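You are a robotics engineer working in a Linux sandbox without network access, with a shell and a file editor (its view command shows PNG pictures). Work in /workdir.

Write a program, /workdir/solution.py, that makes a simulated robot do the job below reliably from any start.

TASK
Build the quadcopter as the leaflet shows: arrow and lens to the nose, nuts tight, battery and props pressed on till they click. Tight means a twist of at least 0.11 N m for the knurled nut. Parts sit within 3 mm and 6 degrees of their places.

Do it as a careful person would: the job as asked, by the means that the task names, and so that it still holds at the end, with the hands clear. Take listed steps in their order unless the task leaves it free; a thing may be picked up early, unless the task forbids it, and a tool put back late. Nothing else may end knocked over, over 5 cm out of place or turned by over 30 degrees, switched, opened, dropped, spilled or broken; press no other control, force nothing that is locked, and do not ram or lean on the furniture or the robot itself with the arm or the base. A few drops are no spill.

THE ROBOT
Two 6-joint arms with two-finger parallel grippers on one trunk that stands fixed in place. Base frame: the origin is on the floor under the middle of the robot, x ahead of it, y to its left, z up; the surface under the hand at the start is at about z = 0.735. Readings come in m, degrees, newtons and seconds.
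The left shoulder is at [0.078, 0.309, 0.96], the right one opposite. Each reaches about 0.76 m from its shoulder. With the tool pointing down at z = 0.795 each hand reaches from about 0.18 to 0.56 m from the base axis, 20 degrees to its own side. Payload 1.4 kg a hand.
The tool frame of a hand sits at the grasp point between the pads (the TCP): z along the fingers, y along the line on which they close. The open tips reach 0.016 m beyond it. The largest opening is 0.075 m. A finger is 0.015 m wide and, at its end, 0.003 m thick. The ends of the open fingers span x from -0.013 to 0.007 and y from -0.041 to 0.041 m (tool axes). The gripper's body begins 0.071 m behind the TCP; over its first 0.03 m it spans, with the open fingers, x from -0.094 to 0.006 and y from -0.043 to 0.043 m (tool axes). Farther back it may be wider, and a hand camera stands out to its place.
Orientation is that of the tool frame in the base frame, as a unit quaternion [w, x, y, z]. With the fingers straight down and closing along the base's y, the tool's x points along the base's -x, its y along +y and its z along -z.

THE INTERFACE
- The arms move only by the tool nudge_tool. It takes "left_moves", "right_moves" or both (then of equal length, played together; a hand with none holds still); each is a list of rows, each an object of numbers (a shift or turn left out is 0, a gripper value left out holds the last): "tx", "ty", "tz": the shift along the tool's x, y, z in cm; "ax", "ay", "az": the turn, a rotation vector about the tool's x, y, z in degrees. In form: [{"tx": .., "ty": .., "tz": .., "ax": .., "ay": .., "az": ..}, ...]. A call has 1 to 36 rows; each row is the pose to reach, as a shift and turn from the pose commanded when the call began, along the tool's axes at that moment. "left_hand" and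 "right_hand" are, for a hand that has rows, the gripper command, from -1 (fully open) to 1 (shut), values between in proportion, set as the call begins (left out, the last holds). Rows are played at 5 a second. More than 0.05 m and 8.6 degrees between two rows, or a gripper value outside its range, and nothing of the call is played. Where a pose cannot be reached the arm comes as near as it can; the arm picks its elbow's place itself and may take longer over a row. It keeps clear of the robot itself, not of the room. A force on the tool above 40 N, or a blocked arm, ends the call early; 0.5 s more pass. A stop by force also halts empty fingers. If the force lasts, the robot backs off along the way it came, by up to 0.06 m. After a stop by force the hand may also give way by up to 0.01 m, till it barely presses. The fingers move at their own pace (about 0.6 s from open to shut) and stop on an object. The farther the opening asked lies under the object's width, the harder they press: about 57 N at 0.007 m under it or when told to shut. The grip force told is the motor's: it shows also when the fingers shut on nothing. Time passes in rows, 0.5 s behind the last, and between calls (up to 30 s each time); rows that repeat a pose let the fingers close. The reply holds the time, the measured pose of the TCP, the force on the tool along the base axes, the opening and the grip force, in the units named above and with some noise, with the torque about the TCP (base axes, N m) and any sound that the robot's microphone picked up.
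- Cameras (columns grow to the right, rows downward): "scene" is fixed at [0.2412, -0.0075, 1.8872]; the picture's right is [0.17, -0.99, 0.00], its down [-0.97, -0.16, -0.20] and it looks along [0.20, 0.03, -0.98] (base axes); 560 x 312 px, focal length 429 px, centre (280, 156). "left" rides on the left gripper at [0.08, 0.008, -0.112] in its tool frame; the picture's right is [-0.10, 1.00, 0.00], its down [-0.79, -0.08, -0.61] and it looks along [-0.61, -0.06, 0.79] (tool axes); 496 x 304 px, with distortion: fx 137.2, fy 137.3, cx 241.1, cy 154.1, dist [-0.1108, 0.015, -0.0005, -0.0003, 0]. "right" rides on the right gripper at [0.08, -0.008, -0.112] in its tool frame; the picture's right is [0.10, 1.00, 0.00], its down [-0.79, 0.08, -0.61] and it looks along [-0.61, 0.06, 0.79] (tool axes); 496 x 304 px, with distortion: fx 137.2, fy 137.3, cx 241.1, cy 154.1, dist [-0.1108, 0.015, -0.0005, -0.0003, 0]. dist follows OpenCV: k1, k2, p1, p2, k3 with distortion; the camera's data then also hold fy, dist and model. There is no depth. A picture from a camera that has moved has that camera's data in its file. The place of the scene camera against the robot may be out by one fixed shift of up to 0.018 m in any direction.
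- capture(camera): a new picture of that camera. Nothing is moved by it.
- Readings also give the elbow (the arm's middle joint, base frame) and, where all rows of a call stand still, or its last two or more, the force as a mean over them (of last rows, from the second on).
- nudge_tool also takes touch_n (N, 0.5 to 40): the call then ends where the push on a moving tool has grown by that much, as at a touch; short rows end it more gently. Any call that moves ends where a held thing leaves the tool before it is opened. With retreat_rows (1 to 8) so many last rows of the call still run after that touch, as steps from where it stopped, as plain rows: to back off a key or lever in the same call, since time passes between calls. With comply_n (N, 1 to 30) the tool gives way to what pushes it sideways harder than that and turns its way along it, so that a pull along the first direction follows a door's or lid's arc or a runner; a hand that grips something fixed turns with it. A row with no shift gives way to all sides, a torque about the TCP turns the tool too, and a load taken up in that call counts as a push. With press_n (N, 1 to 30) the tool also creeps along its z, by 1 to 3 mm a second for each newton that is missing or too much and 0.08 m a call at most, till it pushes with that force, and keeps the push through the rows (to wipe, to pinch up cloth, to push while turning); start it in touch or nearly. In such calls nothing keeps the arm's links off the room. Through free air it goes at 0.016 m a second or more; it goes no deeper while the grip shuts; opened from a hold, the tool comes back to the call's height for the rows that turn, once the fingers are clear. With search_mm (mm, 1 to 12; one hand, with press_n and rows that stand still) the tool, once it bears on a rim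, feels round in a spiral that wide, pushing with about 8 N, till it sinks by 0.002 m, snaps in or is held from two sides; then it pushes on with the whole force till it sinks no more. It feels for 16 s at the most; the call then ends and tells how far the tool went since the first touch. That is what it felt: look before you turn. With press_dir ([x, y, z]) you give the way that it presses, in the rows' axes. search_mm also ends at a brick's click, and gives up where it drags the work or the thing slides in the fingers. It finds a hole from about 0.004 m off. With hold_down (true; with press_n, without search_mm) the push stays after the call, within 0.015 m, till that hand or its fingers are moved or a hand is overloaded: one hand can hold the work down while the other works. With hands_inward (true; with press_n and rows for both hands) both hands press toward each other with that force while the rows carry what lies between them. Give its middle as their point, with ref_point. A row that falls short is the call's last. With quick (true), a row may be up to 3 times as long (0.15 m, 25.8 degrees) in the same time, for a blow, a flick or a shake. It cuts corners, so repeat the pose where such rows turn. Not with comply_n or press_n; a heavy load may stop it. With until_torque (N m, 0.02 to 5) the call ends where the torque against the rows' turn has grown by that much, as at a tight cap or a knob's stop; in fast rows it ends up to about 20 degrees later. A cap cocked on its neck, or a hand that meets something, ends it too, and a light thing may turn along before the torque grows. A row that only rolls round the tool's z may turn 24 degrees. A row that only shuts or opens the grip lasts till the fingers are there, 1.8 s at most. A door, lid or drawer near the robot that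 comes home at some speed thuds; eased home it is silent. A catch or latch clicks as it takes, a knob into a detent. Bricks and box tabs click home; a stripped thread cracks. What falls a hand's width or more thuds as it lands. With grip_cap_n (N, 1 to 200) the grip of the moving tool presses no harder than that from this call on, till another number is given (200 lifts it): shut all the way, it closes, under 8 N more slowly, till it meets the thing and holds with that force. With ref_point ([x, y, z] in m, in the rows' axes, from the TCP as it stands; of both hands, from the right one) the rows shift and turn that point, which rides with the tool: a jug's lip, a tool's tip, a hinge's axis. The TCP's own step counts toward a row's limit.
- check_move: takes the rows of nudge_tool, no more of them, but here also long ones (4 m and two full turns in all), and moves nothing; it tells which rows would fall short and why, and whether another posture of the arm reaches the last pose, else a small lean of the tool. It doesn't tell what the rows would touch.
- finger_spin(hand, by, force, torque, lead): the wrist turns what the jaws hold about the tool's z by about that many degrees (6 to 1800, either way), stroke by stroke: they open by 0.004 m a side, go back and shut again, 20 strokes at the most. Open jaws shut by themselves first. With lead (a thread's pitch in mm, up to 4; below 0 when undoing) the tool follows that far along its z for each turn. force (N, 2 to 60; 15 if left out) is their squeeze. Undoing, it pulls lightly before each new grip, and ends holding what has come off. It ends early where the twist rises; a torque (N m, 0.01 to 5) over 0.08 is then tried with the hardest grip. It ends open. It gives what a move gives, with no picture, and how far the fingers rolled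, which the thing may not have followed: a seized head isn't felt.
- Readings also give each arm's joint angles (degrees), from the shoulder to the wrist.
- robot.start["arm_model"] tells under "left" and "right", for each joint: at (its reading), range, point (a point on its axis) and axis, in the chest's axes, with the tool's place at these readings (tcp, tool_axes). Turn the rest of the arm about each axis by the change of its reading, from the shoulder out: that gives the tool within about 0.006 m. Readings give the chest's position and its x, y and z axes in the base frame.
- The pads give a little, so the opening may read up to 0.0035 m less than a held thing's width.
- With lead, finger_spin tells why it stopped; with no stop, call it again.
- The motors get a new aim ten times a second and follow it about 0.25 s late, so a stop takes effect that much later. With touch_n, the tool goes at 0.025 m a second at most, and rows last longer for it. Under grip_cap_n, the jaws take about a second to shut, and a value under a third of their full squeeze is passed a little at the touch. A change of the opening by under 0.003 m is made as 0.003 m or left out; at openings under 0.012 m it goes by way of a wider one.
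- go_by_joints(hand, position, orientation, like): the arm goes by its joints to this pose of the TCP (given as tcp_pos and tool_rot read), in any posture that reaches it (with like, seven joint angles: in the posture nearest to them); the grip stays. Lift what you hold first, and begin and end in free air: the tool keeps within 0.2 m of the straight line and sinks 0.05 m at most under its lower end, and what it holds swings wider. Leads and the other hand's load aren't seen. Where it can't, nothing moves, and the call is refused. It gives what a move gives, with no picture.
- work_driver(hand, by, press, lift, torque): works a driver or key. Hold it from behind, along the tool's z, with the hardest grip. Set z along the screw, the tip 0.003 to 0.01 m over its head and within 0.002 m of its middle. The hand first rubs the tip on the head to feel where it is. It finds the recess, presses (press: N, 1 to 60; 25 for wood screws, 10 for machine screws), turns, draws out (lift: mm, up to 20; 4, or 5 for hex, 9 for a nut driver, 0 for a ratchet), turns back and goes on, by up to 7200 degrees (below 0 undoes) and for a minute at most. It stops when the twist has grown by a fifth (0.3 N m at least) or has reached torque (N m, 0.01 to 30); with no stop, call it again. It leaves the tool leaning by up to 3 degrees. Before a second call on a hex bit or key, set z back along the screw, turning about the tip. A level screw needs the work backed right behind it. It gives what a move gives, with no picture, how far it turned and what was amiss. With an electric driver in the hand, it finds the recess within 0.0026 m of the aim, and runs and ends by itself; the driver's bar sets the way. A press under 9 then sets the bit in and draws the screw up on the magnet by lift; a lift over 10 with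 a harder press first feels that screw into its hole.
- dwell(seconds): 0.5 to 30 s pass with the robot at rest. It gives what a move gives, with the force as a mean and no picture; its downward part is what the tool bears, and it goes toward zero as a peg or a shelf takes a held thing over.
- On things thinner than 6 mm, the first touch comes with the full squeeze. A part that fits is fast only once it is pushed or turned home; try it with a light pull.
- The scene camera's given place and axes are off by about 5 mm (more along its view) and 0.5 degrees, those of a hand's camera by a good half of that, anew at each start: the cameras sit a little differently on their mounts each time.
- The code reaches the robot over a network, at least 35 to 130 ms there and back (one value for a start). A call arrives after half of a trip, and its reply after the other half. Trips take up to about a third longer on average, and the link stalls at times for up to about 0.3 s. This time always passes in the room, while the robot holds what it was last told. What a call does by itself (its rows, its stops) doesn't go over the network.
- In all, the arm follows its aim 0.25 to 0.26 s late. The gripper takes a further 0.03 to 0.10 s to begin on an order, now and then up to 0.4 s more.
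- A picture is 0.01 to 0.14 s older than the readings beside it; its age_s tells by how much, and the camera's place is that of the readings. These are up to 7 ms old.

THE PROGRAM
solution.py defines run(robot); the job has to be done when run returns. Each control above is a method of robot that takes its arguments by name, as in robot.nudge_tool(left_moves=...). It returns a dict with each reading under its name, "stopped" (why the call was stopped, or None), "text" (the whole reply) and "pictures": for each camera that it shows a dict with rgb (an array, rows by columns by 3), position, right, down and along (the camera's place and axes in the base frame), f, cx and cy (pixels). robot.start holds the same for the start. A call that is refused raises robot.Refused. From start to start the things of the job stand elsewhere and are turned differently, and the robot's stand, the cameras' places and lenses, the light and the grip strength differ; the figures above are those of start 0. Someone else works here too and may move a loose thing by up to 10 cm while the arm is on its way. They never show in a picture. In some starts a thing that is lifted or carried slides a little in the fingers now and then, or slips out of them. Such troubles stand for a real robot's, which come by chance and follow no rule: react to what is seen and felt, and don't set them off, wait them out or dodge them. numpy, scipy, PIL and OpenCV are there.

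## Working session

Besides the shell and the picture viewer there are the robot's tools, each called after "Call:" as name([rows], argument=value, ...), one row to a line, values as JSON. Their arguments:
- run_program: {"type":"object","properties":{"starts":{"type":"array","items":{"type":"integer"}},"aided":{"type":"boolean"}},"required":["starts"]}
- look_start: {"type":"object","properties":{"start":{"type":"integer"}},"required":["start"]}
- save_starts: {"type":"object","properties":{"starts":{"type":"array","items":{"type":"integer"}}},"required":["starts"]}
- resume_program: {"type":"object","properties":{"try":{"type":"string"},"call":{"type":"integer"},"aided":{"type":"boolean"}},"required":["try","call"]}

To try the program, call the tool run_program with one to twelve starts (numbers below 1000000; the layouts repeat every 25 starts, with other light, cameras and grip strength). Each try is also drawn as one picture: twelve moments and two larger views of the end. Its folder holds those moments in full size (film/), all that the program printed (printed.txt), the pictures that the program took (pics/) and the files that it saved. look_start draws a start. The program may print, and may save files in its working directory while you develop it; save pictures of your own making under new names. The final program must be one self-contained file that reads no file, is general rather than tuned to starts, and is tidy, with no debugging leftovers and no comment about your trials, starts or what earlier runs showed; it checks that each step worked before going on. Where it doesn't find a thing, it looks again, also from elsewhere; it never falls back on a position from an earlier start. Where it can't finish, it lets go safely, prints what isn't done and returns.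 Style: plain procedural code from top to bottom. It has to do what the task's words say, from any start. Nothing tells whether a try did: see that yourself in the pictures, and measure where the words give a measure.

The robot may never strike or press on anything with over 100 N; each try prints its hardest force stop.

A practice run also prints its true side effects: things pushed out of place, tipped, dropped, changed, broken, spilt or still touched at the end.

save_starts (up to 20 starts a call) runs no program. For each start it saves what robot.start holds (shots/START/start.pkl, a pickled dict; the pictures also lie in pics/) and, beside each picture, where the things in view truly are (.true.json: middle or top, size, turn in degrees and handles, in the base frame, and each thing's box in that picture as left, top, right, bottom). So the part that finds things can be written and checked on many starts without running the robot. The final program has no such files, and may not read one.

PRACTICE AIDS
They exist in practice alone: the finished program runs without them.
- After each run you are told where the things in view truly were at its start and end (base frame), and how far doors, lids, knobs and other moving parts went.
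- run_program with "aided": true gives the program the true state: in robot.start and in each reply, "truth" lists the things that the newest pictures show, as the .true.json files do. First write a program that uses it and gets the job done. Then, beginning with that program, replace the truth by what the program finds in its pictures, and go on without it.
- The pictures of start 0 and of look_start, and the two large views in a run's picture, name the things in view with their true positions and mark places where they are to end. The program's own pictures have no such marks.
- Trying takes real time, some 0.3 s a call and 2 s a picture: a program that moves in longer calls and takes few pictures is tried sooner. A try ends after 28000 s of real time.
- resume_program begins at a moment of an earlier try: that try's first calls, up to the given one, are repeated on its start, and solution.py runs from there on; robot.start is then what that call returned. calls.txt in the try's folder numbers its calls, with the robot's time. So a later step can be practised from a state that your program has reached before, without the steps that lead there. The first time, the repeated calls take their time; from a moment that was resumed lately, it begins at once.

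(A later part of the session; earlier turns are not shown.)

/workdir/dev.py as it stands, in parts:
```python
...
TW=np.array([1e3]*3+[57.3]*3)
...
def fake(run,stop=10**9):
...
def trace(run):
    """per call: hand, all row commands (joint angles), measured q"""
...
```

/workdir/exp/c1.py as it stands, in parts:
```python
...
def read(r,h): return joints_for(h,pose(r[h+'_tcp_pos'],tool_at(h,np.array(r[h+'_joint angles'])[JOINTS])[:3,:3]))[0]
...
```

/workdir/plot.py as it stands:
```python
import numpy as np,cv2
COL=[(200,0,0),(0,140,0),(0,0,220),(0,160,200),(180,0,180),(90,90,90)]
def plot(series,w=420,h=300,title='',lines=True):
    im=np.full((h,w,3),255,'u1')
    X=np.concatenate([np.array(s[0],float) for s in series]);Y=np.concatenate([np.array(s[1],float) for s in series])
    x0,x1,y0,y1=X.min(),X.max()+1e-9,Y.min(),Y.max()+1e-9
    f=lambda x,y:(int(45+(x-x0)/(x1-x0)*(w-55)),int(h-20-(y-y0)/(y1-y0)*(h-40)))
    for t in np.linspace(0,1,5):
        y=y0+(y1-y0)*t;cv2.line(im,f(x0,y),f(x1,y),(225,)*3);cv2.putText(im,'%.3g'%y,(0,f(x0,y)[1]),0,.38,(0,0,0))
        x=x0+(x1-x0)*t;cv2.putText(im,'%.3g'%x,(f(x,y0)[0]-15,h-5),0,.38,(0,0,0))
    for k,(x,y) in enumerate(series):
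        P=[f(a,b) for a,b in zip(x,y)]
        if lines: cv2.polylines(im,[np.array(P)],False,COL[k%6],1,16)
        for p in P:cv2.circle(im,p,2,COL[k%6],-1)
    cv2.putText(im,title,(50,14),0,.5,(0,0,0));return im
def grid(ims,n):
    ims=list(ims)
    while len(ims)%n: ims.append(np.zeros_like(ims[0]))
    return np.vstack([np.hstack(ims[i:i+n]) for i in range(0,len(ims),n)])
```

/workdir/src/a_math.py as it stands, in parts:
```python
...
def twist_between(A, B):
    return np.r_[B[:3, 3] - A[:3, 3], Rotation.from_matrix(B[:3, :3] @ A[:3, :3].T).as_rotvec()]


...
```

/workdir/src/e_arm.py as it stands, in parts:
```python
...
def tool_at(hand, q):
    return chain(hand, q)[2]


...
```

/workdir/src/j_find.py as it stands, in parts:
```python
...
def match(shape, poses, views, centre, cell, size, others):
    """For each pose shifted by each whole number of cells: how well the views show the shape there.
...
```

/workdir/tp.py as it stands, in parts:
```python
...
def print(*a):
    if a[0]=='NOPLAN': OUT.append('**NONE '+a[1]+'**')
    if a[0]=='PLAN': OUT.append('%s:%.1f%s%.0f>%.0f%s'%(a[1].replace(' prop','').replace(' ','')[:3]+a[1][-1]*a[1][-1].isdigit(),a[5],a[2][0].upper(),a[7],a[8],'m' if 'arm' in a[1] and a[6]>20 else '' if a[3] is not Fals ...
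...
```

```bash
cd /workdir && for s in 103 104 105 106 107; do echo == $s; awk '/MARK nut 1/{p=1} /MARK battery/{p=0} p' runs/021_start$s/out.txt | python3 -c "
import sys,re
row=[]
for l in sys.stdin:
    l=l.strip()
    m=re.match(r'\[(\d+)\] stroke (\S+) \((.*?)\) \((.*?)\) (\S+) (\S+)',l)
    if m:
        x,y,z=map(float,m[3].split());row.append('%s:%.0f/%.0f%s'%(m[2],(x*x+y*y)**.5,z,'' if float(m[6])>4 and float(m[5])>11 else 'X'));continue
    if re.search('MARK|round|seated|not |NOPLAN|PLAN|stopped in',l) and 'cut short' not in l:
        if row: print('   ',' '.join(row));row=[]
        print(l[:110] if 'torque' not in l else l[:30])
"; done
```

```text
== 103
[599] MARK nut 1 t=1330 real=2061
[599] PLAN nut 1 left (29 29) 1 1.7 16.5 40 40
[625] round left 110 40 (-0.36 -1.2 1.9 -0.02 0.07 -0.23) (931 0.83 6.5)
    110:3/12 110:12/3X 110:14/3X 110:14/3X
[635] seated? 32 0.25 (0.20 -0.32 -0.00 -0.00 0.02 0.43)
[719] NOPLAN nut 1 None
[761] PLAN nut 1 left False 2 4.4 16.5 35 35
[809] PLAN nut 1 left False 2 5.2 12.0 49 49
[853] PLAN nut 1 left False 2 5.4 16.5 35 35
[901] PLAN nut 1 left False 2 4.2 16.5 40 40
[951] PLAN nut 1 right (-29 -29) 1 2.4 16.5 45 45
[958] PLAN nut 1 left (29 29) 1 1.7 16.5 40 40
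[1007] PLAN nut 1 left False 2502 6.8 12.0 44 44
[1093] NOPLAN nut 1 None
[1094] MARK end t=2513 real=3243
== 104
[352] MARK nut 1 t=752 real=1223
[352] PLAN nut 1 left (29 29) 1 1.8 16.5 40 40
[374] round left 105 45 (0.07 -0.35 4.1 -0.13 -0.24 -0.05) (950 0.77 5.6)
    100:4/10 200:2/13 295:3/13 390:3/12 490:2/14 590:2/13 685:3/11 780:2/14 875:4/16 975:3/14 1075:2/14 1170:3/9 1170:18/17X 1170:17/18X 1170:13/21X
[406] seated? 34 0.60 (-0.09 -0.13 1.3 -0.01 0.01 0.85)
[409] round left 105 45 (1.6 -0.39 4.1 -0.26 -0.39 -0.01) (936 0.71 32)
    1270:2/15 1370:4/16 1370:16/20X 1370:17/19X 1370:18/18X
[421] seated? 34 0.55 (-0.90 0.57 0.85 -0.01 -0.01 0.58)
[422] MARK nut 2 t=894 real=1900
[422] PLAN nut 2 left (-29 29) 1 1.9 16.5 30 30
[449] round left 115 25 (0.30 2.2 0.68 0.36 0.20 0.12) (975 0.79 9.6)
    110:1/12 110:16/19X 215:3/15 325:3/14 430:2/14 540:3/15 650:3/14 760:2/14 865:3/15 975:4/16 1085:4/15
[472] TEXT stopped in row 4 (left hand): the held thing left the tool; the commanded pose is now the measured 
    1085:9/20X 1190:2/14 1295:2/13 1405:3/16 1510:2/14 1620:2/14 1725:4/15 1830:4/14 1830:8/21X 1935:2/14 2040:4/14 2155:4/14
[499] TEXT stopped in row 18 (
    2235:4/16
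[503] TEXT stopped in row 4 (l
    2250:2/15
[507] seated? 31 0.51 (-1.9 -0.46 0.76 -0.02 0.00 2.3)
[508] MARK nut 3 t=1070 real=2788
[508] PLAN nut 3 left (29 -29) 1 2.0 16.5 45 45
[531] round left 100 55 (1.2 0.88 1.5 -0.24 -0.16 0.33) (983 0.70 25)
    100:1/10 195:2/10 285:2/10 380:2/13 470:2/13 560:2/12 655:2/12 750:2/11 845:2/13 940:5/10 1030:2/10 1120:2/12 1210:2/13 1300:2/10 1395:2/10 1490:2/11 1585:2/12 1685:2/10 1775:2/10 1870:2/11 1965:1/12 2060:2/12 2160:1/10
[580] TEXT stopped in row 19 (
    2250:2/11
[584] TEXT stopped in row 3 (l
    2255:3/14
[588] seated? 35 0.63 (-0.29 -0.33 0.16 -0.01 0.00 -2.3)
[589] MARK nut 4 t=1233 real=3412
[589] PLAN nut 4 left (-29 -29) 1 2.1 16.5 40 40
[598] PLAN nut 4 left (-29 -29) 1 1.8 16.5 40 40
[617] round left 105 35 (1.5 0.57 1.9 -0.23 -0.15 0.19) (1023 0.75 19.1)
    100:1/13 195:0/12 295:2/13 390:3/13 485:1/13 590:3/13 685:3/12 785:3/13 885:3/13 980:4/15 1085:2/14 1190:2/14 1285:3/13 1380:2/13 1475:2/13 1570:2/13 1670:5/14 1770:4/14 1770:16/16X 1770:16/17X 1865:5/15 1965:3/14 1965:15/17X 1965:16/17X 1965:16/17X
[669] seated? 26 0.46 (1.7 -1.7 -0.00 -0.00 0.00 2.1)
[672] round left 105 35 (2.5 0.14 4.0 0.03 -0.11 0.20) (1019 0.74 4.5)
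    2065:3/15 2170:3/14
[679] TEXT stopped in row 21 (
    2275:6/17
[683] TEXT stopped in row 6 (l
    2295:1/16
[687] seated? 32 0.75 (-1.1 -0.02 0.47 0.02 -0.01 -2.2)
== 105
[343] MARK nut 1 t=763 real=1147
[343] PLAN nut 1 right (29 -29) 1 1.3 16.5 20 20.0
[352] PLAN nut 1 right (29 -29) 1 1.1 16.5 20 20
[367] round right 225 5.0 (-0.52 -1.4 0.29 -0.03 0.11 -0.36) (744 0.84 6.1)
    220:3/11 435:4/13 650:2/12 870:3/12 1085:2/11 1300:2/12 1525:2/12 1740:2/12 1960:4/12
[387] TEXT stopped in row 28 (
    2090:2/11
[391] TEXT stopped in row 3 (r
    2095:2/12
[395] seated? 21 0.72 (-0.11 0.61 0.13 0.00 0.00 1.4)
[396] MARK nut 2 t=924 real=1750
[396] PLAN nut 2 right (29 29) 1 1.4 16.5 25 25
[422] round right 220 10.0 (-0.42 -1.6 0.30 -0.18 0.20 -0.21) (815 0.80 6.5)
    215:1/11 430:1/13 640:1/12 850:0/12 1060:0/12 1270:1/12 1480:0/13 1690:1/12 1900:1/12
[442] TEXT stopped in row 34 (
    2065:2/12
[446] TEXT stopped in row 5 (r
    2080:1/13
[450] seated? 28 0.43 (0.97 -0.64 -0.01 -0.00 0.00 -0.93)
[451] MARK nut 3 t=1084 real=2144
[451] PLAN nut 3 right (-29 -29) 1 1.6 16.5 4.9 5.1
[491] round right 225 0.00 (0.22 -0.23 2.6 0.03 -0.20 -0.07) (904 0.83 7.7)
    220:3/12 435:5/11 650:5/11 865:2/12 1080:4/12 1295:3/13 1510:4/12 1725:6/12 1940:6/12 2165:6/12 2165:10/12X
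[519] TEXT stopped in row 7 (r
    2195:1/10
[523] TEXT stopped in row 9 (r
    2235:2/13
[527] TEXT stopped in row 3 (r
    2240:3/13
[531] seated? 27 0.53 (0.20 -0.36 0.67 -0.00 -0.00 0.11)
[532] MARK nut 4 t=1303 real=2958
[532] PLAN nut 4 right (-29 29) 1 1.7 16.5 5.0 4.9
[558] round right 225 0.00 (-0.75 1.8 3.6 0.10 -0.01 0.06) (929 0.79 9.3)
    220:1/14 420:6/12 635:8/13 850:9/13 850:7/16X
[569] TEXT stopped in row 4 (right hand): the held thing left the tool; the commanded pose is now the measured
    850:3/12X
[572] TEXT stopped in row 5 (right hand): the held thing left the tool; the commanded pose is now the measured
    850:1/12X
[576] seated? 27 0.05 (0.00 0.00 -0.00 0.00 0.00 0.00)
[579] round right 225 0.00 (-0.45 -0.96 10.3 -0.07 -0.01 -0.28) (932 0.18 11.1)
    850:10/22X 1070:14/13 1070:7/16X 1285:17/12 1285:6/16X
[590] TEXT stopped in row 4 (right hand): the held thing left the tool; the commanded pose is now the measured
    1285:4/12X
[593] TEXT stopped in row 13 (right hand): the held thing left the tool; the commanded pose is now the measure
    1500:21/11
[596] TEXT stopped in row 5 (right hand): the held thing left the tool; the commanded pose is now the measured
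    1500:2/13X 1715:17/11 1715:5/16X 1940:17/12 1940:4/13X 1940:4/13X 1940:3/13X
[618] seated? 26 0.05 (-0.00 -0.00 -0.00 0.00 -0.00 0.00)
== 106
[458] MARK nut 1 t=1004 real=1521
[458] PLAN nut 1 right (29 -29) 1 1.4 16.5 30 30
[464] PLAN nut 1 right (29 -29) 1 1.4 16.5 30 30
[473] PLAN nut 1 right (29 -29) 1 1.2 16.5 30 30
[494] round right 125 20.0 (-5.0 -0.27 12.2 -0.40 0.78 0.22) (901 0.81 12.9)
    0:5/23X 120:2/12 235:3/13 355:2/12 470:2/12 590:4/13 705:5/12 825:2/12 945:2/12 1070:3/12 1070:13/15X 1190:6/12 1190:13/15X 1305:4/13 1425:4/8 1540:2/12 1665:2/12 1785:3/11 1900:4/13 1900:13/15X 2020:3/12
[538] TEXT stopped in row 5 (r
    2035:3/13
[542] TEXT stopped in row 5 (r
    2055:5/16
[546] seated? 21 0.77 (0.02 0.95 -1.5 0.01 -0.00 1.7)
[547] MARK nut 2 t=1209 real=2395
[547] PLAN nut 2 right (29 29) 1 1.5 16.5 35 35
[585] round right 115 30 (-1.5 0.81 1.2 -0.04 0.15 0.08) (932 0.85 19.3)
    110:2/12 220:1/13 330:1/14 440:1/14 545:2/13 655:1/13 765:1/14 870:1/14 975:1/14 1090:1/13 1200:1/14 1310:1/14 1415:1/12 1525:1/16 1635:1/14 1745:1/14 1850:3/16 1960:1/13 2065:1/14 2180:1/15
[628] TEXT stopped in row 19 (
    2270:6/18
[632] TEXT stopped in row 4 (r
    2275:3/15
[636] seated? 30 0.42 (1.8 -1.1 -0.01 -0.00 0.01 -2.2)
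[637] MARK nut 3 t=1402 real=3043
[637] PLAN nut 3 right (-29 -29) 1 1.7 16.5 20 20.0
[639] PLAN nut 3 right (-29 29) 1 3.1 16.5 30 60
[645] PLAN nut 3 right (-29 -29) 1 1.7 16.5 20 20.0
[677] round right 225 5.0 (-0.25 -0.01 1.7 -0.06 0.17 -0.38) (863 0.79 7.8)
    220:1/12 435:2/12 655:2/12 870:1/11 1090:1/12 1305:1/12 1525:2/13 1745:2/12 1960:2/12
[697] TEXT stopped in row 29 (
    2095:3/11
[701] TEXT stopped in row 4 (r
    2100:2/12
[705] seated? 27 0.47 (0.98 -1.9 0.00 -0.00 -0.00 3.0)
[706] MARK nut 4 t=1590 real=3459
[706] PLAN nut 4 right (-29 29) 1 1.8 16.5 25 25
[728] round right 220 10.0 (-6.2 -3.4 12.4 -0.59 1.0 -0.35) (915 0.74 10.0)
    0:4/23X 210:1/12 420:1/13 630:1/13 840:1/13 1055:1/12 1270:0/12 1480:1/13 1690:1/13 1900:1/12
[750] TEXT stopped in row 4 (r
    1905:1/13
[754] TEXT stopped in row 6 (r
    1925:0/13
[758] seated? 28 0.36 (-0.33 0.32 -0.01 -0.00 -0.00 0.10)
== 107
[419] MARK nut 1 t=885 real=1284
[419] PLAN nut 1 right False 2502 4.6 12.0 1.4 1.2
[431] PLAN nut 1 right False 2 3.0 12.0 0.89 0.33
[437] PLAN nut 1 right (29 -29) 1 1.9 16.5 45 45
[444] PLAN nut 1 right (29 -29) 1 2.9 16.5 40 50
[472] round right 225 5.0 (-0.60 -1.1 -0.44 -0.03 0.20 -0.05) (762 0.80 6.8)
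    220:1/11 435:4/12 650:1/12 865:1/13 1080:1/12 1300:0/12 1520:1/12 1740:2/12 1955:1/12
[492] TEXT stopped in row 9 (r
    1985:1/12
[496] TEXT stopped in row 14 (
    2045:2/13
[500] TEXT stopped in row 30 (
    2185:3/12
[504] TEXT stopped in row 20 (
    2270:0/12
[508] TEXT stopped in row 10 (
    2305:1/13
[512] seated? 21 0.92 (-0.67 0.71 -0.09 0.00 -0.01 1.6)
[513] MARK nut 2 t=1183 real=2429
[513] PLAN nut 2 right (29 29) 1 1.3 16.5 19.9 20
[537] round right 220 10.0 (-1.4 -2.5 2.9 -0.01 0.16 -0.17) (821 0.77 17.7)
    215:1/14 425:1/12 635:2/12 845:2/13 1055:3/10 1265:0/12 1475:1/12 1690:2/13 1905:2/12
[557] TEXT stopped in row 36 (
    2085:3/13
[561] TEXT stopped in row 3 (r
    2090:1/11
[565] seated? 29 0.45 (-0.02 0.56 -0.00 -0.01 0.00 0.21)
[566] MARK nut 3 t=1322 real=2908
[566] PLAN nut 3 right (-29 29) 1 1.6 16.5 10.0 10.0
[595] round right 225 0.00 (-1.7 -0.30 1.0 -0.01 0.12 0.26) (893 0.73 6.4)
    220:4/11 435:2/11 650:1/12 865:1/10 1080:2/12 1295:2/11 1510:1/12 1730:2/11 1945:1/13 2170:4/12
[619] TEXT stopped in row 14 (
    2230:7/13
[623] TEXT stopped in row 11 (
    2270:11/10
[627] TEXT stopped in row 3 (r
    2275:10/12
[631] seated? 28 0.41 (2.4 2.8 -0.00 -0.01 -0.00 -1.8)
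[632] MARK nut 4 t=1494 real=3470
[632] PLAN nut 4 right (-29 -29) 1 1.6 16.5 5.1 5.1
[634] PLAN nut 4 right (-29 -29) 1 1.6 16.5 5.0 5.1
[643] PLAN nut 4 right (-29 -29) 1 1.5 16.5 5.6 5.1
[663] round right 225 0.00 (-1.4 -0.90 2.2 -0.29 0.14 0.23) (900 0.61 25)
    220:5/13 440:7/12 655:7/12 870:7/11 1090:8/12 1305:7/12 1520:7/12 1740:6/11 1955:7/12 2180:8/11
[687] TEXT stopped in row 19 (
    2265:2/11
[691] TEXT stopped in row 4 (r
    2275:3/12
[695] seated? 19.7 0.77 (-0.99 -0.52 -1.0 -0.00 0.01 0.28)
```

```bash
cd /workdir && cat > brief.py <<'E'
import sys,re
def brief(run,a,b,drop='seen|tuned|cut short|stroke'):
    on=False;dips=[]
    for l in open(f'/workdir/runs/{run}/out.txt'):
        l=l.rstrip()
        n=int(l[1:l.index(']')]) if l.startswith('[') else -1
        if a.isdigit(): on=on or n>=int(a)
        elif 'MARK '+a in l: on=True
        if (b.isdigit() and n>int(b)) or (not b.isdigit() and 'MARK '+b in l): break
        if not on or re.search(drop,l): continue
        m=re.search(r'dipped \((\S+) (\S+) (\S+) (\S+) (\S+)',l)
        if m: dips.append('%.0f,%.0f,%.0f'%tuple(map(float,m.groups()[:3])));continue
        if dips: print('    dips',' '.join(dips));dips=[]
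        print(re.sub(r'(?<![\d])0\.(\d\d)',r'.\1',l)[:150])
if __name__=='__main__': brief(*sys.argv[1:])
E
python3 brief.py 021_start104 battery end
```

```text
[688] MARK battery t=1434 real=4083
[688] PLAN battery right (.00 .00) 1 4.1 32 45 45
[691] there? 80 .78 .74 ((.74 .46 (.54 .46)))
[694] down (1.3 .92 -.53 -.01 .11 .29) (-.20 -.20 .10) gap 16.0 (-11.4 59 70 18.3 58 -36)
[698] lifted (58 .98 2.5) (1.3 .13 .52 -.17 -.24 .29) 31 (2.2 .45)
[700] over (54 .50 .32) (1105 .72 6.4) (-12.1 2.9 14.5 -.47 2.2 1.00) (37 61 51 35 113 30)
[702] battery has slid in the fingers
    dips -4,-0,-6
[712]    down (-.19 .58 1.1 .20 -.24 -.13) (-.21 -.50 .20)
[713]    down (-.39 .75 1.1 .13 -.24 -.06) (-1.3 .12 .48)
[714]   pressed 10 (-3.5 .48 -1.8 -.32 .29 .23) (.49 .05 7.9) 31
[715] TEXT heard: snap
[715] TEXT stopped in row 6 (right hand): the arm was blocked; the commanded pose is now the measured one
[716]   pressed 16 (-1.2 1.1 -.14 .00 .05 .09) (.18 -.00 1.2) 31
[718]   eased (-.45 -.02 .00 .07 -.03 -.11) (.32 .70 -.60)
[721] seated? 71 .64 (.32 -.30 .03 .31 .19 -.38)
[722] MARK green prop 1 t=1502 real=4235
[722] PLAN green prop 1 right (-95 -95) 1 2.0 14.4 15.1 15.0
[724] there? 92 .75 .67 ((.68 1.7 (.77 180)))
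[727] down (1.8 .37 1.9 -.15 -.27 .33) (-.53 -1.2 .99) gap 16.0 (-4.1 39 103 38 103 87)
[731] lifted (83 .71 4.0) (1.1 .13 .34 -.42 -.39 .20) 13.9 (1.6 .59)
[733] over (79 .51 .46) (450 .86 1.2) (-.72 .10 27 .07 -.18 -.29) (28 51 65 52 85 -13.1)
    dips -0,0,-1 0,0,-2 -1,-1,-0 0,-1,-1 0,1,-0 0,0,-0 -0,0,-0 -0,1,-0 -0,-1,0 -0,-1,-1 1,-1,-0 1,-2,-1 -0,-2,0 1,-1,-4
[781]    down (.31 .13 1.8 -.30 -.04 .03) (-.86 -.59 3.5)
[782]   pressed 10 (-.12 -1.4 .84 -.63 .11 .07) (.37 .14 9.4) 13.9
[783] TEXT heard: snap
[783]   pressed 16 (-.81 -2.2 -.66 -.76 .15 .05) (.11 -.31 13.8) 13.9
[785]   eased (.29 -.48 1.2 -.43 .00 .00) (.50 -.01 .21)
[788] seated? 95 .45 (.24 -.64 1.3 -.43 -.01 .02)
[789] MARK orange prop 1 t=1644 real=4517
[789] PLAN orange prop 1 right False 3 7.6 14.4 19.7 53
[791] there? 92 .41 .10 ((.16 167 (4.1 7.9)))
[795] PLAN orange prop 1 right False 2 3.1 14.4 26 25
[797] there? 89 .46 .32 ((.43 48 (7.1 74)))
[801] PLAN orange prop 1 right False 3 10.2 14.4 3.6 18.4
[803] there? 91 .43 .24 ((.27 35 (8.7 145)))
[806] down (.09 -1.2 1.5 .19 -.09 -.20) (-.30 .31 .20) gap 16.0 (-17.9 51 82 47 89 -7.0)
[810] lifted (103 .39 4.0) (.21 .00 .30 -.02 .07 -.04) 16.2 (.65 .27)
[810] PLAN orange prop 1 right False 3 9.2 14.4 4.2 18.4
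[811] TEXT stopped in row 11 (right hand): the held thing left the tool; the commanded pose is now the measured one
[812] PLAN orange prop 1 right False 3 9.2 14.4 12.0 18.4
[813] orange prop 1 is not between the fingers
[852] PLAN orange prop 1 right False 2 4.0 14.4 30 46
[855] there? 95 .91 .18 ((.18 90 (.15 1.9)))
[858] down (-4.9 -1.1 -1.7 -.36 .54 -.03) (1.7 1.3 .92) gap 16.0 (24 62 72 56 118 -73)
[859] down (2.6 1.1 -1.3 .25 .33 .32) (-.20 .60 .90) gap 16.0 (25 61 74 56 118 -72)
[863] lifted (127 .94 7.6) (1.4 .00 1.1 -.36 .59 -.41) 13.9 (2.1 1.1)
[868] there? 115 .84 .44 ((.43 1.3 (.38 1.5)))
[868] PLAN orange prop 1 left (-95 95) 1 1.7 14.4 10.0 10.1
[871] there? 94 .98 .51 ((.51 .31 (.45 .34)))
[874] down (-.49 2.3 -.24 .38 .45 .06) (-.60 .61 .99) gap 16.0 (30 40 101 30 86 -26)
[878] lifted (93 .91 .68) (-.77 .06 -.15 -.27 .03 .12) 13.9 (1.6 .61)
[880] over (90 .92 .75) (527 .84 3.4) (-.59 -1.9 28 .12 -.39 -.21) (23 47 72 51 87 -24)
    dips 1,-1,0 1,-1,0 -1,0,-1 -1,0,-5
[893]    down (-.59 -.40 1.6 .17 .14 .06) (1.7 -.53 3.2)
[894]   pressed 10 (-2.1 -1.0 .20 .12 .27 .04) (1.4 -.07 8.6) 13.9
[895]   pressed 16 (-2.8 -.73 -1.3 .11 .49 .03) (.82 .57 13.8) 13.9
[896] TEXT heard: snap
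[896]   pressed 21 (-3.2 -.85 -2.7 .02 .53 .01) (1.0 .74 18.6) 13.9
[898]   eased (-1.3 -.93 .39 .04 .09 .04) (.40 -.21 .01)
[901] seated? 96 .84 (-.10 .28 .02 -.13 -.41 -.40)
[902] MARK green prop 2 t=1910 real=4851
[902] PLAN green prop 2 right False 2 6.5 20.0 1.6 .99
[905] there? 96 .84 .33 ((.34 91 (.23 2.2)))
[908] down (1.2 1.0 .78 .05 -.35 .24) (-.81 .91 1.8) gap 16.0 (-6.8 34 114 35 87 55)
[912] lifted (111 .84 1.1) (.10 -.13 .47 .22 .05 .05) 18.7 (1.6 .67)
[917] there? 96 .77 .36 ((.36 90 (.21 .36)))
[917] PLAN green prop 2 left (95 95) 1 4.7 14.4 46 45
[920] there? 86 .78 .38 ((.39 91 (.60 1.2)))
[923] down (.65 1.4 -6.7 -.40 .26 .23) (-.11 1.0 2.2) gap 16.0 (61 69 65 61 136 -69)
[924] down (-.37 1.7 -7.1 -.28 .66 .31) (-.74 .61 3.3) gap 16.0 (61 69 65 61 136 -69)
[925] down (-.80 2.2 -7.4 .14 1.1 .37) (-1.1 -.48 3.0) gap 16.0 (61 69 66 60 136 -69)
[930] lifted (119 .77 9.3) (-.66 -1.1 .08 2.5 .76 -3.2) 13.2 (5.4 4.6)
[930] PLAN green prop 2 left (95 95) 1 3.5 14.4 47 46
[933] over (88 .56 .31) (1007 .62 6.4) (-.47 1.0 26 -.27 .10 .08) (14.8 58 62 15.0 82 -14.0)
    dips 0,-0,1 0,-0,1
[941] green prop 2 has slid in the fingers
    dips -2,-0,-1 -2,-0,-3
[946] TEXT stopped in row 5 (left hand): the held thing left the tool; the commanded pose is now the measured one
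[947]    down (.83 -.95 3.7 -.23 -.33 .05) (-.60 .11 .29)
[947] green prop 2 is not between the fingers
[951] NOPLAN green prop 2 None
[955] NOPLAN green prop 2 None
```

```bash
cd /workdir && python3 brief.py 021_start106 battery 1030; echo ======; python3 brief.py 021_start107 battery 900
```

```text
[759] MARK battery t=1724 real=3734
[759] PLAN battery right (.00 .00) 1 2.0 32 25 25
[761] there? 75 .58 .70 ((.72 .38 (.64 .72)))
[764] down (1.8 .64 1.3 -.01 -.41 .10) (.40 -.90 -.39) gap 16.0 (-21 59 63 32 90 3.6)
[768] lifted (71 .86 1.5) (1.0 -.09 .17 .12 .52 -.17) 32 (1.1 .24)
[770] battery has slid in the fingers
[770] over (74 .88 2.9) (984 .76 5.6) (-7.6 1.1 13.4 -1.1 -.65 -.19) (28 47 71 41 100 29)
    dips -2,-0,-8
[778]    down (-1.4 .52 1.3 -.05 .17 .08) (-.96 .70 3.2)
[779]   pressed 10 (-2.8 -.72 -.84 -.27 .52 .07) (-.50 -.15 6.9) 31
[780]   pressed 16 (-3.7 -1.6 -2.8 -.28 .74 .01) (.04 .29 15.7) 31
[781] TEXT heard: snap
[781]   pressed 21 (-5.6 -1.7 -5.2 -.55 1.1 .17) (.30 .79 18.3) 31
[783]   eased (-1.5 -.49 .19 -.25 .08 .00) (.60 .90 .31)
[786] seated? 68 .87 (-1.3 -.35 1.1 .09 .15 .76)
[787] MARK green prop 1 t=1776 real=3826
[787] PLAN green prop 1 left False 2 3.7 14.4 47 45
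[790] there? 114 .90 .55 ((.54 91 (.54 .99)))
[793] down (-3.8 3.7 -3.9 .53 .59 .13) (.39 .60 .81) gap 16.0 (59 40 114 -21 103 18.6)
[794] down (-1.7 1.4 .26 .65 .57 .06) (-.41 .60 .89) gap 16.0 (59 41 115 -23 103 18.7)
[798] lifted (105 .90 5.9) (-.21 -.34 .07 .49 -.08 1.3) 13.5 (2.0 1.6)
[803] there? 67 .90 .52 ((.52 .22 (.54 180)))
[803] PLAN green prop 1 right (-95 -95) 1 1.6 14.4 .01 .12
[806] there? 92 .93 .76 ((.77 .59 (.93 .61)))
[809] down (1.5 .25 1.2 .12 -.08 .16) (.21 -1.2 -.60) gap 16.0 (49 51 81 47 89 -73)
[813] lifted (88 .81 .41) (.16 -.03 .21 .16 .11 .05) 13.9 (1.2 .31)
[815] over (87 .74 .38) (209 .94 1.7) (-3.7 -3.8 26 -.59 .13 -.13) (22 41 85 53 89 -18.1)
    dips -1,0,-0 0,0,-1 -1,-1,0 -1,-1,-0 -0,0,-4
[843]    down (.81 -.09 1.8 -.14 .05 -.08) (.12 .90 4.2)
[844]   pressed 10 (.50 .52 .64 -.05 .09 -.18) (-.00 .40 7.7) 13.9
[845] TEXT heard: snap
[845]   pressed 16 (-.07 .90 -1.5 -.01 -.00 -.08) (.65 1.1 15.2) 13.9
[847]   eased (.50 -.22 .93 -.14 .05 -.18) (-.60 .30 -.11)
[850] seated? 91 .67 (-.13 .35 .87 -.01 -.16 .19)
[851] MARK orange prop 1 t=1925 real=4058
[851] PLAN orange prop 1 right (-95 95) 1 1.9 14.4 4.9 5.3
[853] there? 88 .95 .52 ((.52 .88 (.33 .59)))
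[856] down (-1.1 -.23 .89 .15 .16 -.03) (.97 .20 1.4) gap 16.0 (-24 56 73 52 85 69)
[860] lifted (87 .87 4.0) (1.2 -.04 .76 .25 .13 .73) 13.9 (1.0 .78)
[863] over (87 .61 .58) (828 .70 11.5) (.31 2.7 26 .82 -.35 .03) (48 51 68 59 94 -99)
    dips -1,0,-1 -1,1,-1 1,-0,-1 1,-0,-1 -1,0,-0 -1,0,-0 -1,0,-0 -1,-0,-1 0,-1,-0 0,-1,-0 1,1,-1 1,2,-2 1,-0,0 1,-0,-0 -2,1,-0 -2,1,-0 -2,0,0 -2,0,-0 -0,3,-1 -0,3,-4
[945]    down (.22 2.3 1.8 .52 -.86 .25) (-1.2 -1.2 1.1)
[946]   pressed 10 (-2.6 2.3 -.80 .47 -.16 .26) (.23 -.04 6.0) 13.9
[947] TEXT heard: snap
[947]   pressed 16 (-3.5 1.8 -3.5 .30 .11 .25) (.28 -.19 12.3) 13.9
[949]   eased (-.48 2.6 .44 .49 -.73 .25) (.51 -.10 -.29)
[952] seated? 91 .74 (-.45 .59 -.62 .21 -.40 .28)
[953] MARK green prop 2 t=2148 real=4485
[953] PLAN green prop 2 right False 2 6.4 20.0 4.8 6.0
[956] there? 94 .91 .33 ((.32 91 (.64 2.0)))
[959] down (-.80 -.89 -.64 .05 .19 -.12) (.20 .30 -.20) gap 16.0 (-31 58 69 56 87 52)
[963] lifted (105 .95 7.7) (.59 .36 .59 .87 .17 -.08) 18.6 (1.4 1.1)
[969] there? 95 .91 .32 ((.32 90 (.09 .15)))
[969] PLAN green prop 2 left (95 95) 1 4.6 14.4 40 50
[972] there? 88 .93 .36 ((.35 91 (.51 .81)))
[975] down (-2.2 2.4 -.76 .32 .27 .10) (-.39 -.90 -.41) gap 16.0 (66 61 80 52 128 -64)
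[976] down (.05 -1.3 -.86 -.23 .13 -.22) (.01 1.3 -.60) gap 16.0 (66 61 81 53 127 -64)
[980] lifted (123 .93 7.5) (.92 .51 .69 .15 .95 2.8) 13.5 (1.2 3.1)
[983] over (63 .76 .31) (996 .67 16.7) (-2.8 .51 22 .02 .79 .49) (24 53 75 1.3 81 .19)
    dips 1,-0,-1 1,-1,-2 -0,-0,-1 1,-0,-2 3,-1,-0 6,-2,-0 -1,1,-3
[1017]    down (1.7 -.23 1.1 .04 .32 -.15) (-1.1 .00 2.4)
[1018]    down (1.9 -.07 .95 -.05 .14 -.15) (-3.6 1.2 2.3)
[1019]   pressed 10 (-.63 1.3 -4.2 .66 .62 -.49) (-.84 -.13 8.5) 13.5
[1020] TEXT stopped in row 6 (left hand): the arm was blocked; the commanded pose is now the measured one
[1021]   pressed 16 (1.2 -.92 1.2 .21 -.04 -.51) (-1.2 .50 1.1) 13.5
[1023]   eased (1.6 -.63 1.6 .20 -.04 -.51) (-.59 .30 -.71)
[1026] seated? 125 .86 (.83 -.36 .91 -.77 .92 -.72)
[1026] PLAN green prop 2 left (95 95) 1 4.4 14.4 44 45
[1028] there? 117 .80 .60 ((-.10 155 (18.1 158)))
======
[696] MARK battery t=1667 real=4070
[696] PLAN battery right (.00 .00) 1 1.5 32 9.9 10.0
[699] there? 76 .16 .61 ((.74 .75 (5.1 1.1)))
[699] PLAN battery right (.00 .00) 1 1.5 32 10.0 10.0
[701] there? 74 .99 .75 ((.75 .22 (.26 .26)))
[704] down (-1.00 -.34 -.81 -.19 .18 .24) (-.61 -.18 .19) gap 16.0 (-28 61 57 60 101 80)
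[708] lifted (74 .84 7.5) (1.2 -.24 .64 .71 .20 -.01) 31 (1.7 .99)
[710] over (74 .78 1.2) (935 .67 74) (3.8 9.1 23 .67 -1.2 .90) (22 46 70 56 93 24)
    dips -2,-1,-8
[715]    down (-.12 .27 .87 -.13 .10 -.02) (.57 .79 3.6)
[716]   pressed 10 (-.55 -.48 -.55 -.39 .21 -.05) (-.56 -.58 7.1) 31
[717] TEXT heard: snap
[717]   pressed 16 (-1.7 -.15 -2.0 -.49 .39 .16) (.55 -.11 15.7) 31
[719]   eased (-.60 .19 -.03 -.11 .23 .11) (-.39 -.19 -.91)
[722] seated? 76 .85 (.15 .35 .07 .70 .02 -.23)
[723] MARK green prop 1 t=1722 real=4170
[723] PLAN green prop 1 right (-95 -95) 1 1.5 14.4 1.2 .27
[725] there? 89 .26 .29 ((.62 27 (8.7 26)))
[725] PLAN green prop 1 right (-95 -95) 1 2.2 14.4 24 10.2
[727] there? 90 .76 .63 ((.67 2.9 (4.1 180)))
[730] down (-.10 .84 -.88 .02 .35 .08) (.19 .40 1.4) gap 9.0 (-28 51 84 60 109 49)
[734] lifted (75 .87 9.7) (-1.8 .61 -.86 -2.0 -.21 3.5) 13.4 (1.9 3.6)
[736] over (72 .39 .20) (482 .65 17.5) (4.0 5.9 28 .87 -.94 -.66) (17.1 21 115 36 85 -41)
    dips 1,-0,1 1,-1,1 -1,-1,1 -1,-0,1 0,1,1 0,1,0 -0,1,0 -0,1,0 -1,-0,0 -2,0,0 1,-1,0 1,-1,0 -1,-3,-5
[791]    down (-.50 -2.9 1.7 -1.1 .39 .07) (1.0 -.53 5.1)
[792]   pressed 10 (-1.3 -3.5 1.0 -1.2 .47 .19) (.38 .10 7.6) 13.4
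[793]   pressed 16 (-1.9 -3.0 .42 -1.3 .53 .37) (1.3 -.06 13.5) 13.4
[794]   pressed 21 (-2.2 -3.4 .00 -1.3 .63 .28) (.98 .07 18.8) 13.4
[795]   pressed 26 (-4.5 -4.9 -1.5 -1.4 .92 .18) (.21 .38 23) 13.4
[796] TEXT heard: snap
[796]   pressed 31 (-5.7 -5.2 -3.7 -1.6 1.1 .27) (.45 .63 28) 13.4
[798]   eased (-.64 -3.5 .38 -1.3 .14 .28) (.28 -.11 1.0)
[801] seated? 92 .61 (-1.2 -1.5 .59 -1.2 .14 -.18)
[802] MARK orange prop 1 t=1896 real=4573
[802] PLAN orange prop 1 right False 2 4.9 14.4 12.0 54
[804] there? 99 .67 .27 ((.26 89 (.80 3.4)))
[807] down (-.78 1.8 -.54 .05 .25 -.11) (.09 -.20 .00) gap 16.0 (14.6 55 78 53 102 -67)
[811] lifted (127 .69 1.8) (.63 -.03 .57 .81 .02 .05) 13.4 (1.4 .58)
[816] there? 128 .72 .37 ((.35 1.4 (.30 2.0)))
[816] PLAN orange prop 1 left (-95 95) 1 1.7 14.4 10.0 10.1
[819] there? 86 .92 .55 ((.55 .22 (.43 .46)))
[822] down (.07 2.7 -1.8 .19 -.04 .18) (-.80 .13 .39) gap 16.0 (28 28 120 21 82 -40)
[823] down (-.04 .84 .34 -.03 .19 .15) (-.12 -.40 .30) gap 16.0 (28 28 121 20 82 -40)
[827] lifted (78 .94 1.2) (.10 -.07 -.00 .23 .13 -.58) 13.8 (.94 .92)
[829] over (75 .91 .58) (505 .83 124) (-2.2 4.2 30 .04 1.5 -2.4) (48 44 76 46 89 4.7)
    dips -1,-0,-0 -1,-2,-2 -0,-0,0 -2,-1,-0 2,-3,1 2,-3,1 0,-2,2 1,-2,1 4,-6,1 4,-6,0 27,-33,5 29,-35,5
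[894] TEXT left hand out of reach, approached as far as the arm can: row 1 (row 1: joint 4 at its end (1 is at the shoulder); short by .019 m and 4.0 
[896] TEXT left hand out of reach, approached as far as the arm can: row 3 (row 3: joint 4 at its end (1 is at the shoulder); short by .017 m and 4.0 
[898] TEXT left hand out of reach, approached as far as the arm can: row 2 (row 2: joint 4 at its end (1 is at the shoulder); short by .015 m and 4.0 
[900] TEXT left hand out of reach, approached as far as the arm can: row 2 (row 2: joint 4 at its end (1 is at the shoulder); short by .01 m and 2.0 d
```

```bash
cd /workdir && sed -n 80,140p dev.py
```

```text
        for h in SIDE:
            if n=='go_by_joints' and k['hand']==h:
                w,x,y,z=k['orientation'];cmd[h]=pose(k['position'],Rotation.from_quat([x,y,z,w]).as_matrix())
            if n=='nudge_tool' and h+'_moves' in k and h in cmd:
                Ts=np.array([cmd[h]@pose(np.array([m['tx'],m['ty'],m['tz']])/100,Rotation.from_rotvec([m['ax'],m['ay'],m['az']],degrees=True).as_matrix()) for m in k[h+'_moves']])
                cmd[h]=Ts[-1];out[i+1]=(h,joints_for(h,Ts),read_angles(h,rep),rep)
    return out
def ck(run,n):
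    _,n,W,A,T=pickle.load(open(glob.glob(f'/workdir/runs/{run}/ck{n}.pkl')[0],'rb'));WORLD.clear();WORLD.update(W,views=[]);ARMS.update(A);THINGS.update(T)
def why(n):
    kind=THINGS[n]['kind'];G,w,c=grasps_for(kind);maps=terrain([n]);T=place_of(n)
    print(n,T[:3,3]*1e3,round(heading(T[:3,0])),round(lean(T)),len(G))
    for hand in SIDE:
        r=reach_costs(hand,T@G,.02);ok=np.isfinite(r);pick=ok.copy();pick[ok]=np.isfinite(room_costs(maps,T@G[ok],w[ok],False)) if ok.any() else []
        print(hand,'pick',ok.sum(),pick.sum(),end=' seats ')
        for S in free_seats(kind)[0][::max(1,len(free_seats(kind)[0])//8)]:
            r=reach_costs(hand,S@G,(SEATS[kind][2]+8)*MM);ok=np.isfinite(r)
            print(ok.sum(),np.isfinite(room_costs(maps,S@G[ok],w[ok],True)).sum() if ok.any() else 0,end=' | ')
        print()

def base_of(run):
    f=glob.glob(f'/workdir/runs/{run}/from.txt');return int(open(f[0]).read().split('ck')[-1][:-4]) if f else 0
```

```bash
cd /workdir && cat > t.py <<'E'
exec(open('dev.py').read())
tr=trace('021_start101');log=fake('021_start101').log
for c in range(444,455):
    if c in tr:
        h,C,q,rep=tr[c]
        print(c,len(C),'t %.1f'%rep['time_s'],'real %.0f'%rep['real'],'cmd',C[-1].round(1),'miss',(q-C[-1]).round(1),'mm',(twist_between(tool_at(h,C[-1]),tool_at(h,q))*TW).round(1),rep[h+'_opening'])
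print(tr[445][1].round(1))
print(tr[449][3]['text'])
E
python3 t.py
```

```text
444 10 t 960.8 real 2 cmd [ 36.5  66.2  44.4  49.2 123.6  56.2] miss [ 0.   0.5 -0.6  0.2  0.  -0.1] mm [ 0.1 -0.3 -1.7  0.2  0.1 -0.1] 0.0238
445 7 t 962.8 real 8 cmd [ 22.6  67.7  44.4  49.1  54.  -54.6] miss [ 0.6 -1.7  1.4 -2.4  1.3  4.8] mm [ 2.7 -5.1  9.9 -0.1  0.1  3.6] 0.0152
446 7 t 964.8 real 11 cmd [ 37.   67.8  43.7  49.9 124.5  56.9] miss [-0.7 -1.1  0.3 -3.4 -1.7 -4.5] mm [11.8 -3.8 10.5 -1.2 -1.1 -3.4] 0.0246
447 7 t 966.8 real 8 cmd [ 22.7  67.7  44.3  49.1  54.  -54.7] miss [ 0.5 -1.1  0.1 -0.9  1.3  3. ] mm [ 2.8 -3.6  9.5  0.3 -0.3  2.3] 0.0164
448 7 t 968.8 real 12 cmd [ 37.   67.8  43.7  49.9 124.5  56.9] miss [-0.5 -0.8 -0.8 -4.  -1.7 -4.3] mm [ 16.2 -10.1  15.1  -2.2  -2.5  -3.5] 0.0242
449 7 t 970.7 real 7 cmd [ 22.8  67.7  44.3  49.1  54.  -54.7] miss [ 0.1 -1.7  1.  -5.1  2.8  4.4] mm [18.7 -3.  14.  -0.2 -3.6  4.2] 0.0129
450 7 t 972.7 real 9 cmd [ 37.   67.8  43.7  49.9 124.5  56.9] miss [-0.4 -1.8  1.  -5.4 -1.8 -4.3] mm [ 15.8 -10.6  15.9  -2.6  -2.9  -3.5] 0.0238
451 7 t 974.7 real 9 cmd [ 22.8  67.7  44.3  49.1  54.  -54.7] miss [ 0.  -2.   1.5 -5.1  2.2  2. ] mm [18.6 -2.1 14.  -0.3 -4.6  2.4] 0.0137
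452 7 t 976.7 real 9 cmd [ 37.   67.8  43.7  49.9 124.5  56.9] miss [-0.3 -1.6  0.7 -5.8 -2.5 -3.9] mm [ 16.3 -14.9  15.4  -3.6  -3.   -3.7] 0.0234
453 7 t 978.6 real 8 cmd [ 22.8  67.7  44.3  49.1  54.  -54.7] miss [ 0.1 -1.7  1.1 -5.3  2.7  4.4] mm [19.1 -2.8 13.3 -0.2 -3.6  4.3] 0.0133
454 6 t 980.6 real 8 cmd [ 22.8  67.7  44.3  49.1  54.  -54.7] miss [-0.1 -1.3 -0.4 -3.7  1.8  0.1] mm [21.3 -2.3 16.9 -0.6 -5.5  0.9] 0.0242
[[ 34.9  56.   63.1  29.9 115.8  38.6]
 [ 33.1  51.6  72.7  18.9 106.5  23.4]
 [ 31.   49.5  77.3  13.2  95.9   9.5]
 [ 27.9  49.5  77.4  13.1  81.2  -8.3]
 [ 25.7  54.9  71.4  20.2  70.6 -22.2]
 [ 23.9  59.3  62.   31.1  61.2 -37.4]
 [ 22.6  67.7  44.4  49.1  54.  -54.6]]
time_s: 970.7
left_tcp_pos: [0.5722, 0.0156, 0.8119]
left_tool_rot: [0.265, 0.607, 0.715, -0.222]
left_wrist_force: [0.1, 0.0, -0.1]
left_ft_torque: [-0.02, -0.03, 0.06]
left_opening: 0.0129
left_grip_force: 0.0
left_joint angles: [22.9, 66.0, 0.0, 45.3, 44.0, 56.8, -50.3]
left_elbow: [0.3009, 0.1979, 1.0669]
right_tcp_pos: [0.3229, -0.3695, 0.9989]
right_tool_rot: [0.05, 0.13, 0.99, -0.007]
right_wrist_force: [-1.0, -0.3, -0.4]
right_ft_torque: [0.02, -0.04, -0.03]
right_opening: 0.0328
right_grip_force: 0.0
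right_joint angles: [-14.8, 4.4, 0.0, 95.0, 74.9, 90.0, 0.2]
right_elbow: [0.0989, -0.3099, 1.2229]
left joints allow a turn about the tool's z of: [60.0, -30.0]
chest position: [0.0001, 0.0, 0.96]
chest axes: [[1.0, 0.0, 0.0], [0.0, 1.0, 0.0], [0.0, 0.0, 1.0]]
```

```bash
cd /workdir && cat > t.py <<'E'
exec(open('dev.py').read())
run=sys.argv[1]
tr=trace(run);log=fake(run).log
for c in range(int(sys.argv[2]),int(sys.argv[3])):
    if c in tr:
        h,C,q,rep=tr[c]
        print(c,h[0],len(C),'Q' if log[c-1][1].get('quick') else ' ','cmd',C[-1].round(0),'miss',(q-C[-1]).round(1),'mm',(twist_between(tool_at(h,C[-1]),tool_at(h,q))*TW).round(0)[:3],rep[h+'_wrist_force'],round(rep[h+'_opening']*1e3))
    elif log[c-1][0]!='capture': print(c,log[c-1][0])
E
python3 t.py 021_start101 454 466; python3 t.py 021_start101 345 398 | awk 'NR<14||NR>38'; python3 t.py 021_start103 624 640
```

```text
454 l 6   cmd [ 23.  68.  44.  49.  54. -55.] miss [-0.1 -1.3 -0.4 -3.7  1.8  0.1] mm [21. -2. 17.] [-1.6, 0.8, 0.1] 24
455 l 11   cmd [ 23.  65.  35.  55.  56. -55.] miss [-0.1  1.2 -0.8  0.6 -0.  -0.1] mm [-1.  1. -8.] [-0.1, 1.0, -0.8] 24
457 l 24   cmd [-15.   5.  95.  75.  90.   0.] miss [ 0.4 -0.2  0.   0.4  0.2  0.4] mm [-1. -2.  1.] [0.5, -0.5, -0.7] 24
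458 r 21   cmd [ 28.  54.  55.  48.  77. -28.] miss [ 0.   0.2  0.4  0.1 -0.  -0.1] mm [-2. -1. -4.] [-2.0, -0.8, -1.0] 33
460 r 17   cmd [ 37.  54.  55.  48. 104.  36.] miss [-0.2  0.4 -0.1  0.4 -0.1 -0. ] mm [-1. -2. -4.] [-1.6, -1.6, -0.4] 33
462 r 17   cmd [ 41.  49.  58.  66.  89. -15.] miss [-0.2  0.3  0.1 -0.1  0.2  0.2] mm [ 1. -2. -3.] [0.9, 0.7, -0.5] 33
464 r 16   cmd [ 33.  58.  50.  44. 102.  25.] miss [ 0.1 -0.5  1.3 -0.6  0.1  0.2] mm [-3. -0. -2.] [-0.3, 0.2, -0.4] 33
345 r 16   cmd [ 23.  62.  41.  60.  64. -55.] miss [ 0.2 -0.1  0.3 -0.1  0.2  0.3] mm [-1.  1. -1.] [1.4, 1.3, 0.1] 24
347 r 10   cmd [ 23.  63.  47.  54.  64. -55.] miss [ 0.1 -0.1  0.5 -0.1 -0.   0. ] mm [-2.  0. -2.] [-2.4, -0.1, -0.8] 24
348 r 8 Q cmd [ 32.  68.  41.  59. 119.  69.] miss [-0.2 -2.4  2.4 -2.5 -1.9 -4.7] mm [ 1.  4. 11.] [-2.7, -1.5, 0.4] 15
349 r 7 Q cmd [ 22.  65.  46.  54.  63. -55.] miss [ 0.5 -1.7  0.6 -4.7  1.6  4.3] mm [16.  9. 16.] [-0.4, 0.5, 0.1] 24
350 r 7 Q cmd [ 32.  68.  41.  59. 119.  69.] miss [-0.1 -1.5  0.8 -5.2 -2.2 -4.1] mm [14. 14. 12.] [-0.1, -0.4, -0.2] 13
351 r 7 Q cmd [ 22.  65.  46.  54.  63. -55.] miss [ 0.3 -2.   1.2 -3.4  0.6  1.4] mm [11.  7. 15.] [-3.6, 0.0, 0.7] 24
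352 r 8 Q cmd [ 32.  68.  41.  59. 119.  69.] miss [-0.6 -1.9  1.  -3.2  0.2 -2.3] mm [14.  0. 15.] [-2.3, -2.3, 0.8] 13
353 go_by_joints
354 r 8 Q cmd [ 22.  65.  46.  54.  63. -55.] miss [ 0.3 -1.4  1.  -2.1  1.   2.5] mm [5. 3. 9.] [-3.9, -1.6, -0.3] 24
355 r 8 Q cmd [ 32.  68.  41.  59. 119.  69.] miss [-0.4 -1.3  0.4 -0.9 -1.  -1.8] mm [ 4.  1. 10.] [-2.1, -1.9, -0.5] 15
356 r 8 Q cmd [ 22.  65.  46.  54.  63. -55.] miss [ 0.5 -1.3  0.5 -2.6  1.5  4.3] mm [ 7.  6. 10.] [-1.7, -1.0, -0.2] 24
357 r 7 Q cmd [ 32.  68.  41.  59. 119.  69.] miss [-0.4 -2.3  2.4 -2.8 -1.7 -5.1] mm [ 3.  2. 10.] [-2.6, -1.9, 0.8] 15
358 r 7 Q cmd [ 22.  65.  46.  54.  63. -55.] miss [ 0.6 -1.7  1.  -3.9  1.2  4.3] mm [11.  9. 13.] [-1.6, -0.8, 0.5] 24
384 r 7 Q cmd [ 22.  65.  46.  54.  63. -55.] miss [ 0.5 -2.2  1.9 -5.3  1.7  4.3] mm [15.  8. 15.] [-2.1, 0.4, 0.9] 24
385 r 7 Q cmd [ 32.  68.  41.  59. 119.  69.] miss [-0.1 -2.   1.8 -5.6 -2.1 -4.1] mm [13. 13. 12.] [-1.3, -1.2, -0.8] 13
386 r 7 Q cmd [ 22.  65.  46.  54.  63. -55.] miss [ 0.3 -1.8  1.6 -4.8  1.3  4.3] mm [13.  7. 12.] [-1.9, 0.5, 0.4] 24
387 r 7 Q cmd [ 32.  68.  41.  59. 119.  69.] miss [-0.3 -2.1  1.8 -5.9 -2.1 -4.2] mm [15. 12. 14.] [0.0, -0.1, -0.8] 14
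388 r 7 Q cmd [ 22.  65.  46.  54.  63. -55.] miss [ 0.5 -1.9  1.3 -4.   1.   2.5] mm [12.  8. 14.] [-1.0, 0.0, 1.1] 24
389 r 8 Q cmd [ 32.  68.  41.  59. 119.  69.] miss [-0.2 -2.   1.7 -5.5 -1.9 -4.1] mm [14. 11. 13.] [-1.3, -0.3, -1.0] 13
390 r 6   cmd [ 32.  68.  41.  59. 119.  69.] miss [-0.  -2.   0.8 -4.3 -1.2  0.1] mm [15. 13. 18.] [-1.2, -0.5, 1.0] 24
391 r 11   cmd [ 32.  66.  29.  66. 117.  69.] miss [-0.1  0.1 -0.5  0.3  0.1  0. ] mm [ 1. -1.  1.] [0.6, 0.6, -0.6] 24
393 r 28   cmd [ 22.  65.  35.  65.  63. -61.] miss [ 0.  -0.7  1.2 -1.1  0.3  0.1] mm [1. 0. 2.] [0.9, -0.4, 0.8] 24
395 r 10   cmd [ 22.  65.  42.  58.  63. -60.] miss [ 0.   0.   0.1  0.   0.1 -0. ] mm [-1. -0. -1.] [0.0, -0.1, -0.3] 24
396 r 8 Q cmd [ 32.  67.  43.  58. 119.  68.] miss [-0.2 -2.2  2.  -2.4 -1.3 -2.8] mm [ 4.  3. 11.] [-1.7, -1.6, -0.1] 15
397 r 8 Q cmd [ 22.  67.  42.  59.  62. -61.] miss [ 0.5 -1.7  1.3 -3.2  1.4  4.4] mm [ 7.  6. 10.] [-2.9, -0.2, -0.2] 24
625 l 10   cmd [ 27.  66.  45.  47. 125.  48.] miss [ 0.1  0.3 -0.   0.1 -0.1 -0. ] mm [-1. -0. -2.] [0.6, 0.1, 1.2] 24
626 l 7 Q cmd [ 13.  68.  44.  48.  56. -63.] miss [ 0.3 -1.3  0.3 -0.6  1.5  2.5] mm [ 3. -0. 10.] [-3.3, 0.4, 0.1] 16
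627 l 7 Q cmd [ 28.  68.  44.  48. 126.  48.] miss [  0.4  -1.8   1.2   2.9  -1.2 -12.8] mm [-17.   7.   9.] [-3.8, 2.2, 3.4] 23
628 l 7 Q cmd [ 13.  68.  44.  47.  56. -64.] miss [-0.1 -1.2  1.6 -0.2  3.2  4.7] mm [-3.  9. -0.] [-4.6, 1.2, -0.2] 13
629 l 7 Q cmd [ 28.  68.  44.  48. 126.  48.] miss [-0.3 -1.1  1.8  4.6 -0.9 -2.4] mm [-21.  13.  -3.] [-6.8, 2.4, 0.1] 24
630 l 7 Q cmd [ 13.  68.  44.  47.  56. -64.] miss [-0.4 -1.4  1.9 -0.7  3.4  4.5] mm [-1. 12. -0.] [-3.3, 2.4, 0.0] 13
631 l 7 Q cmd [ 28.  68.  44.  48. 126.  48.] miss [-0.3 -0.8  1.1  5.  -1.2 -4. ] mm [-22.  13.  -3.] [-7.0, 2.8, 0.5] 24
632 l 7 Q cmd [ 13.  68.  44.  47.  56. -64.] miss [-0.3 -1.2  1.7 -0.4  3.4  4.3] mm [-1. 12. -0.] [-4.1, 2.4, -0.3] 14
633 l 6   cmd [ 13.  68.  44.  47.  56. -64.] miss [-0.3 -0.8  0.8  0.5  0.8  0.5] mm [-2.  6.  2.] [-3.5, 0.6, 0.8] 24
634 l 10   cmd [ 13.  65.  37.  57.  57. -63.] miss [-0.1  0.5  0.2  0.1  0.1  0. ] mm [-2.  2. -6.] [3.3, -0.7, -0.5] 24
636 l 21   cmd [ 25.  55.  53.  49. 105.  24.] miss [-0.   0.1  0.5 -0.5 -0.  -0.1] mm [-1.  1. -4.] [1.0, -0.1, -0.2] 24
638 l 17   cmd [ 16.  55.  53.  50.  77. -40.] miss [ 0.1  0.5 -0.8  0.8  0.2 -0. ] mm [-1. -0. -2.] [0.0, -0.5, -0.4] 24
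```

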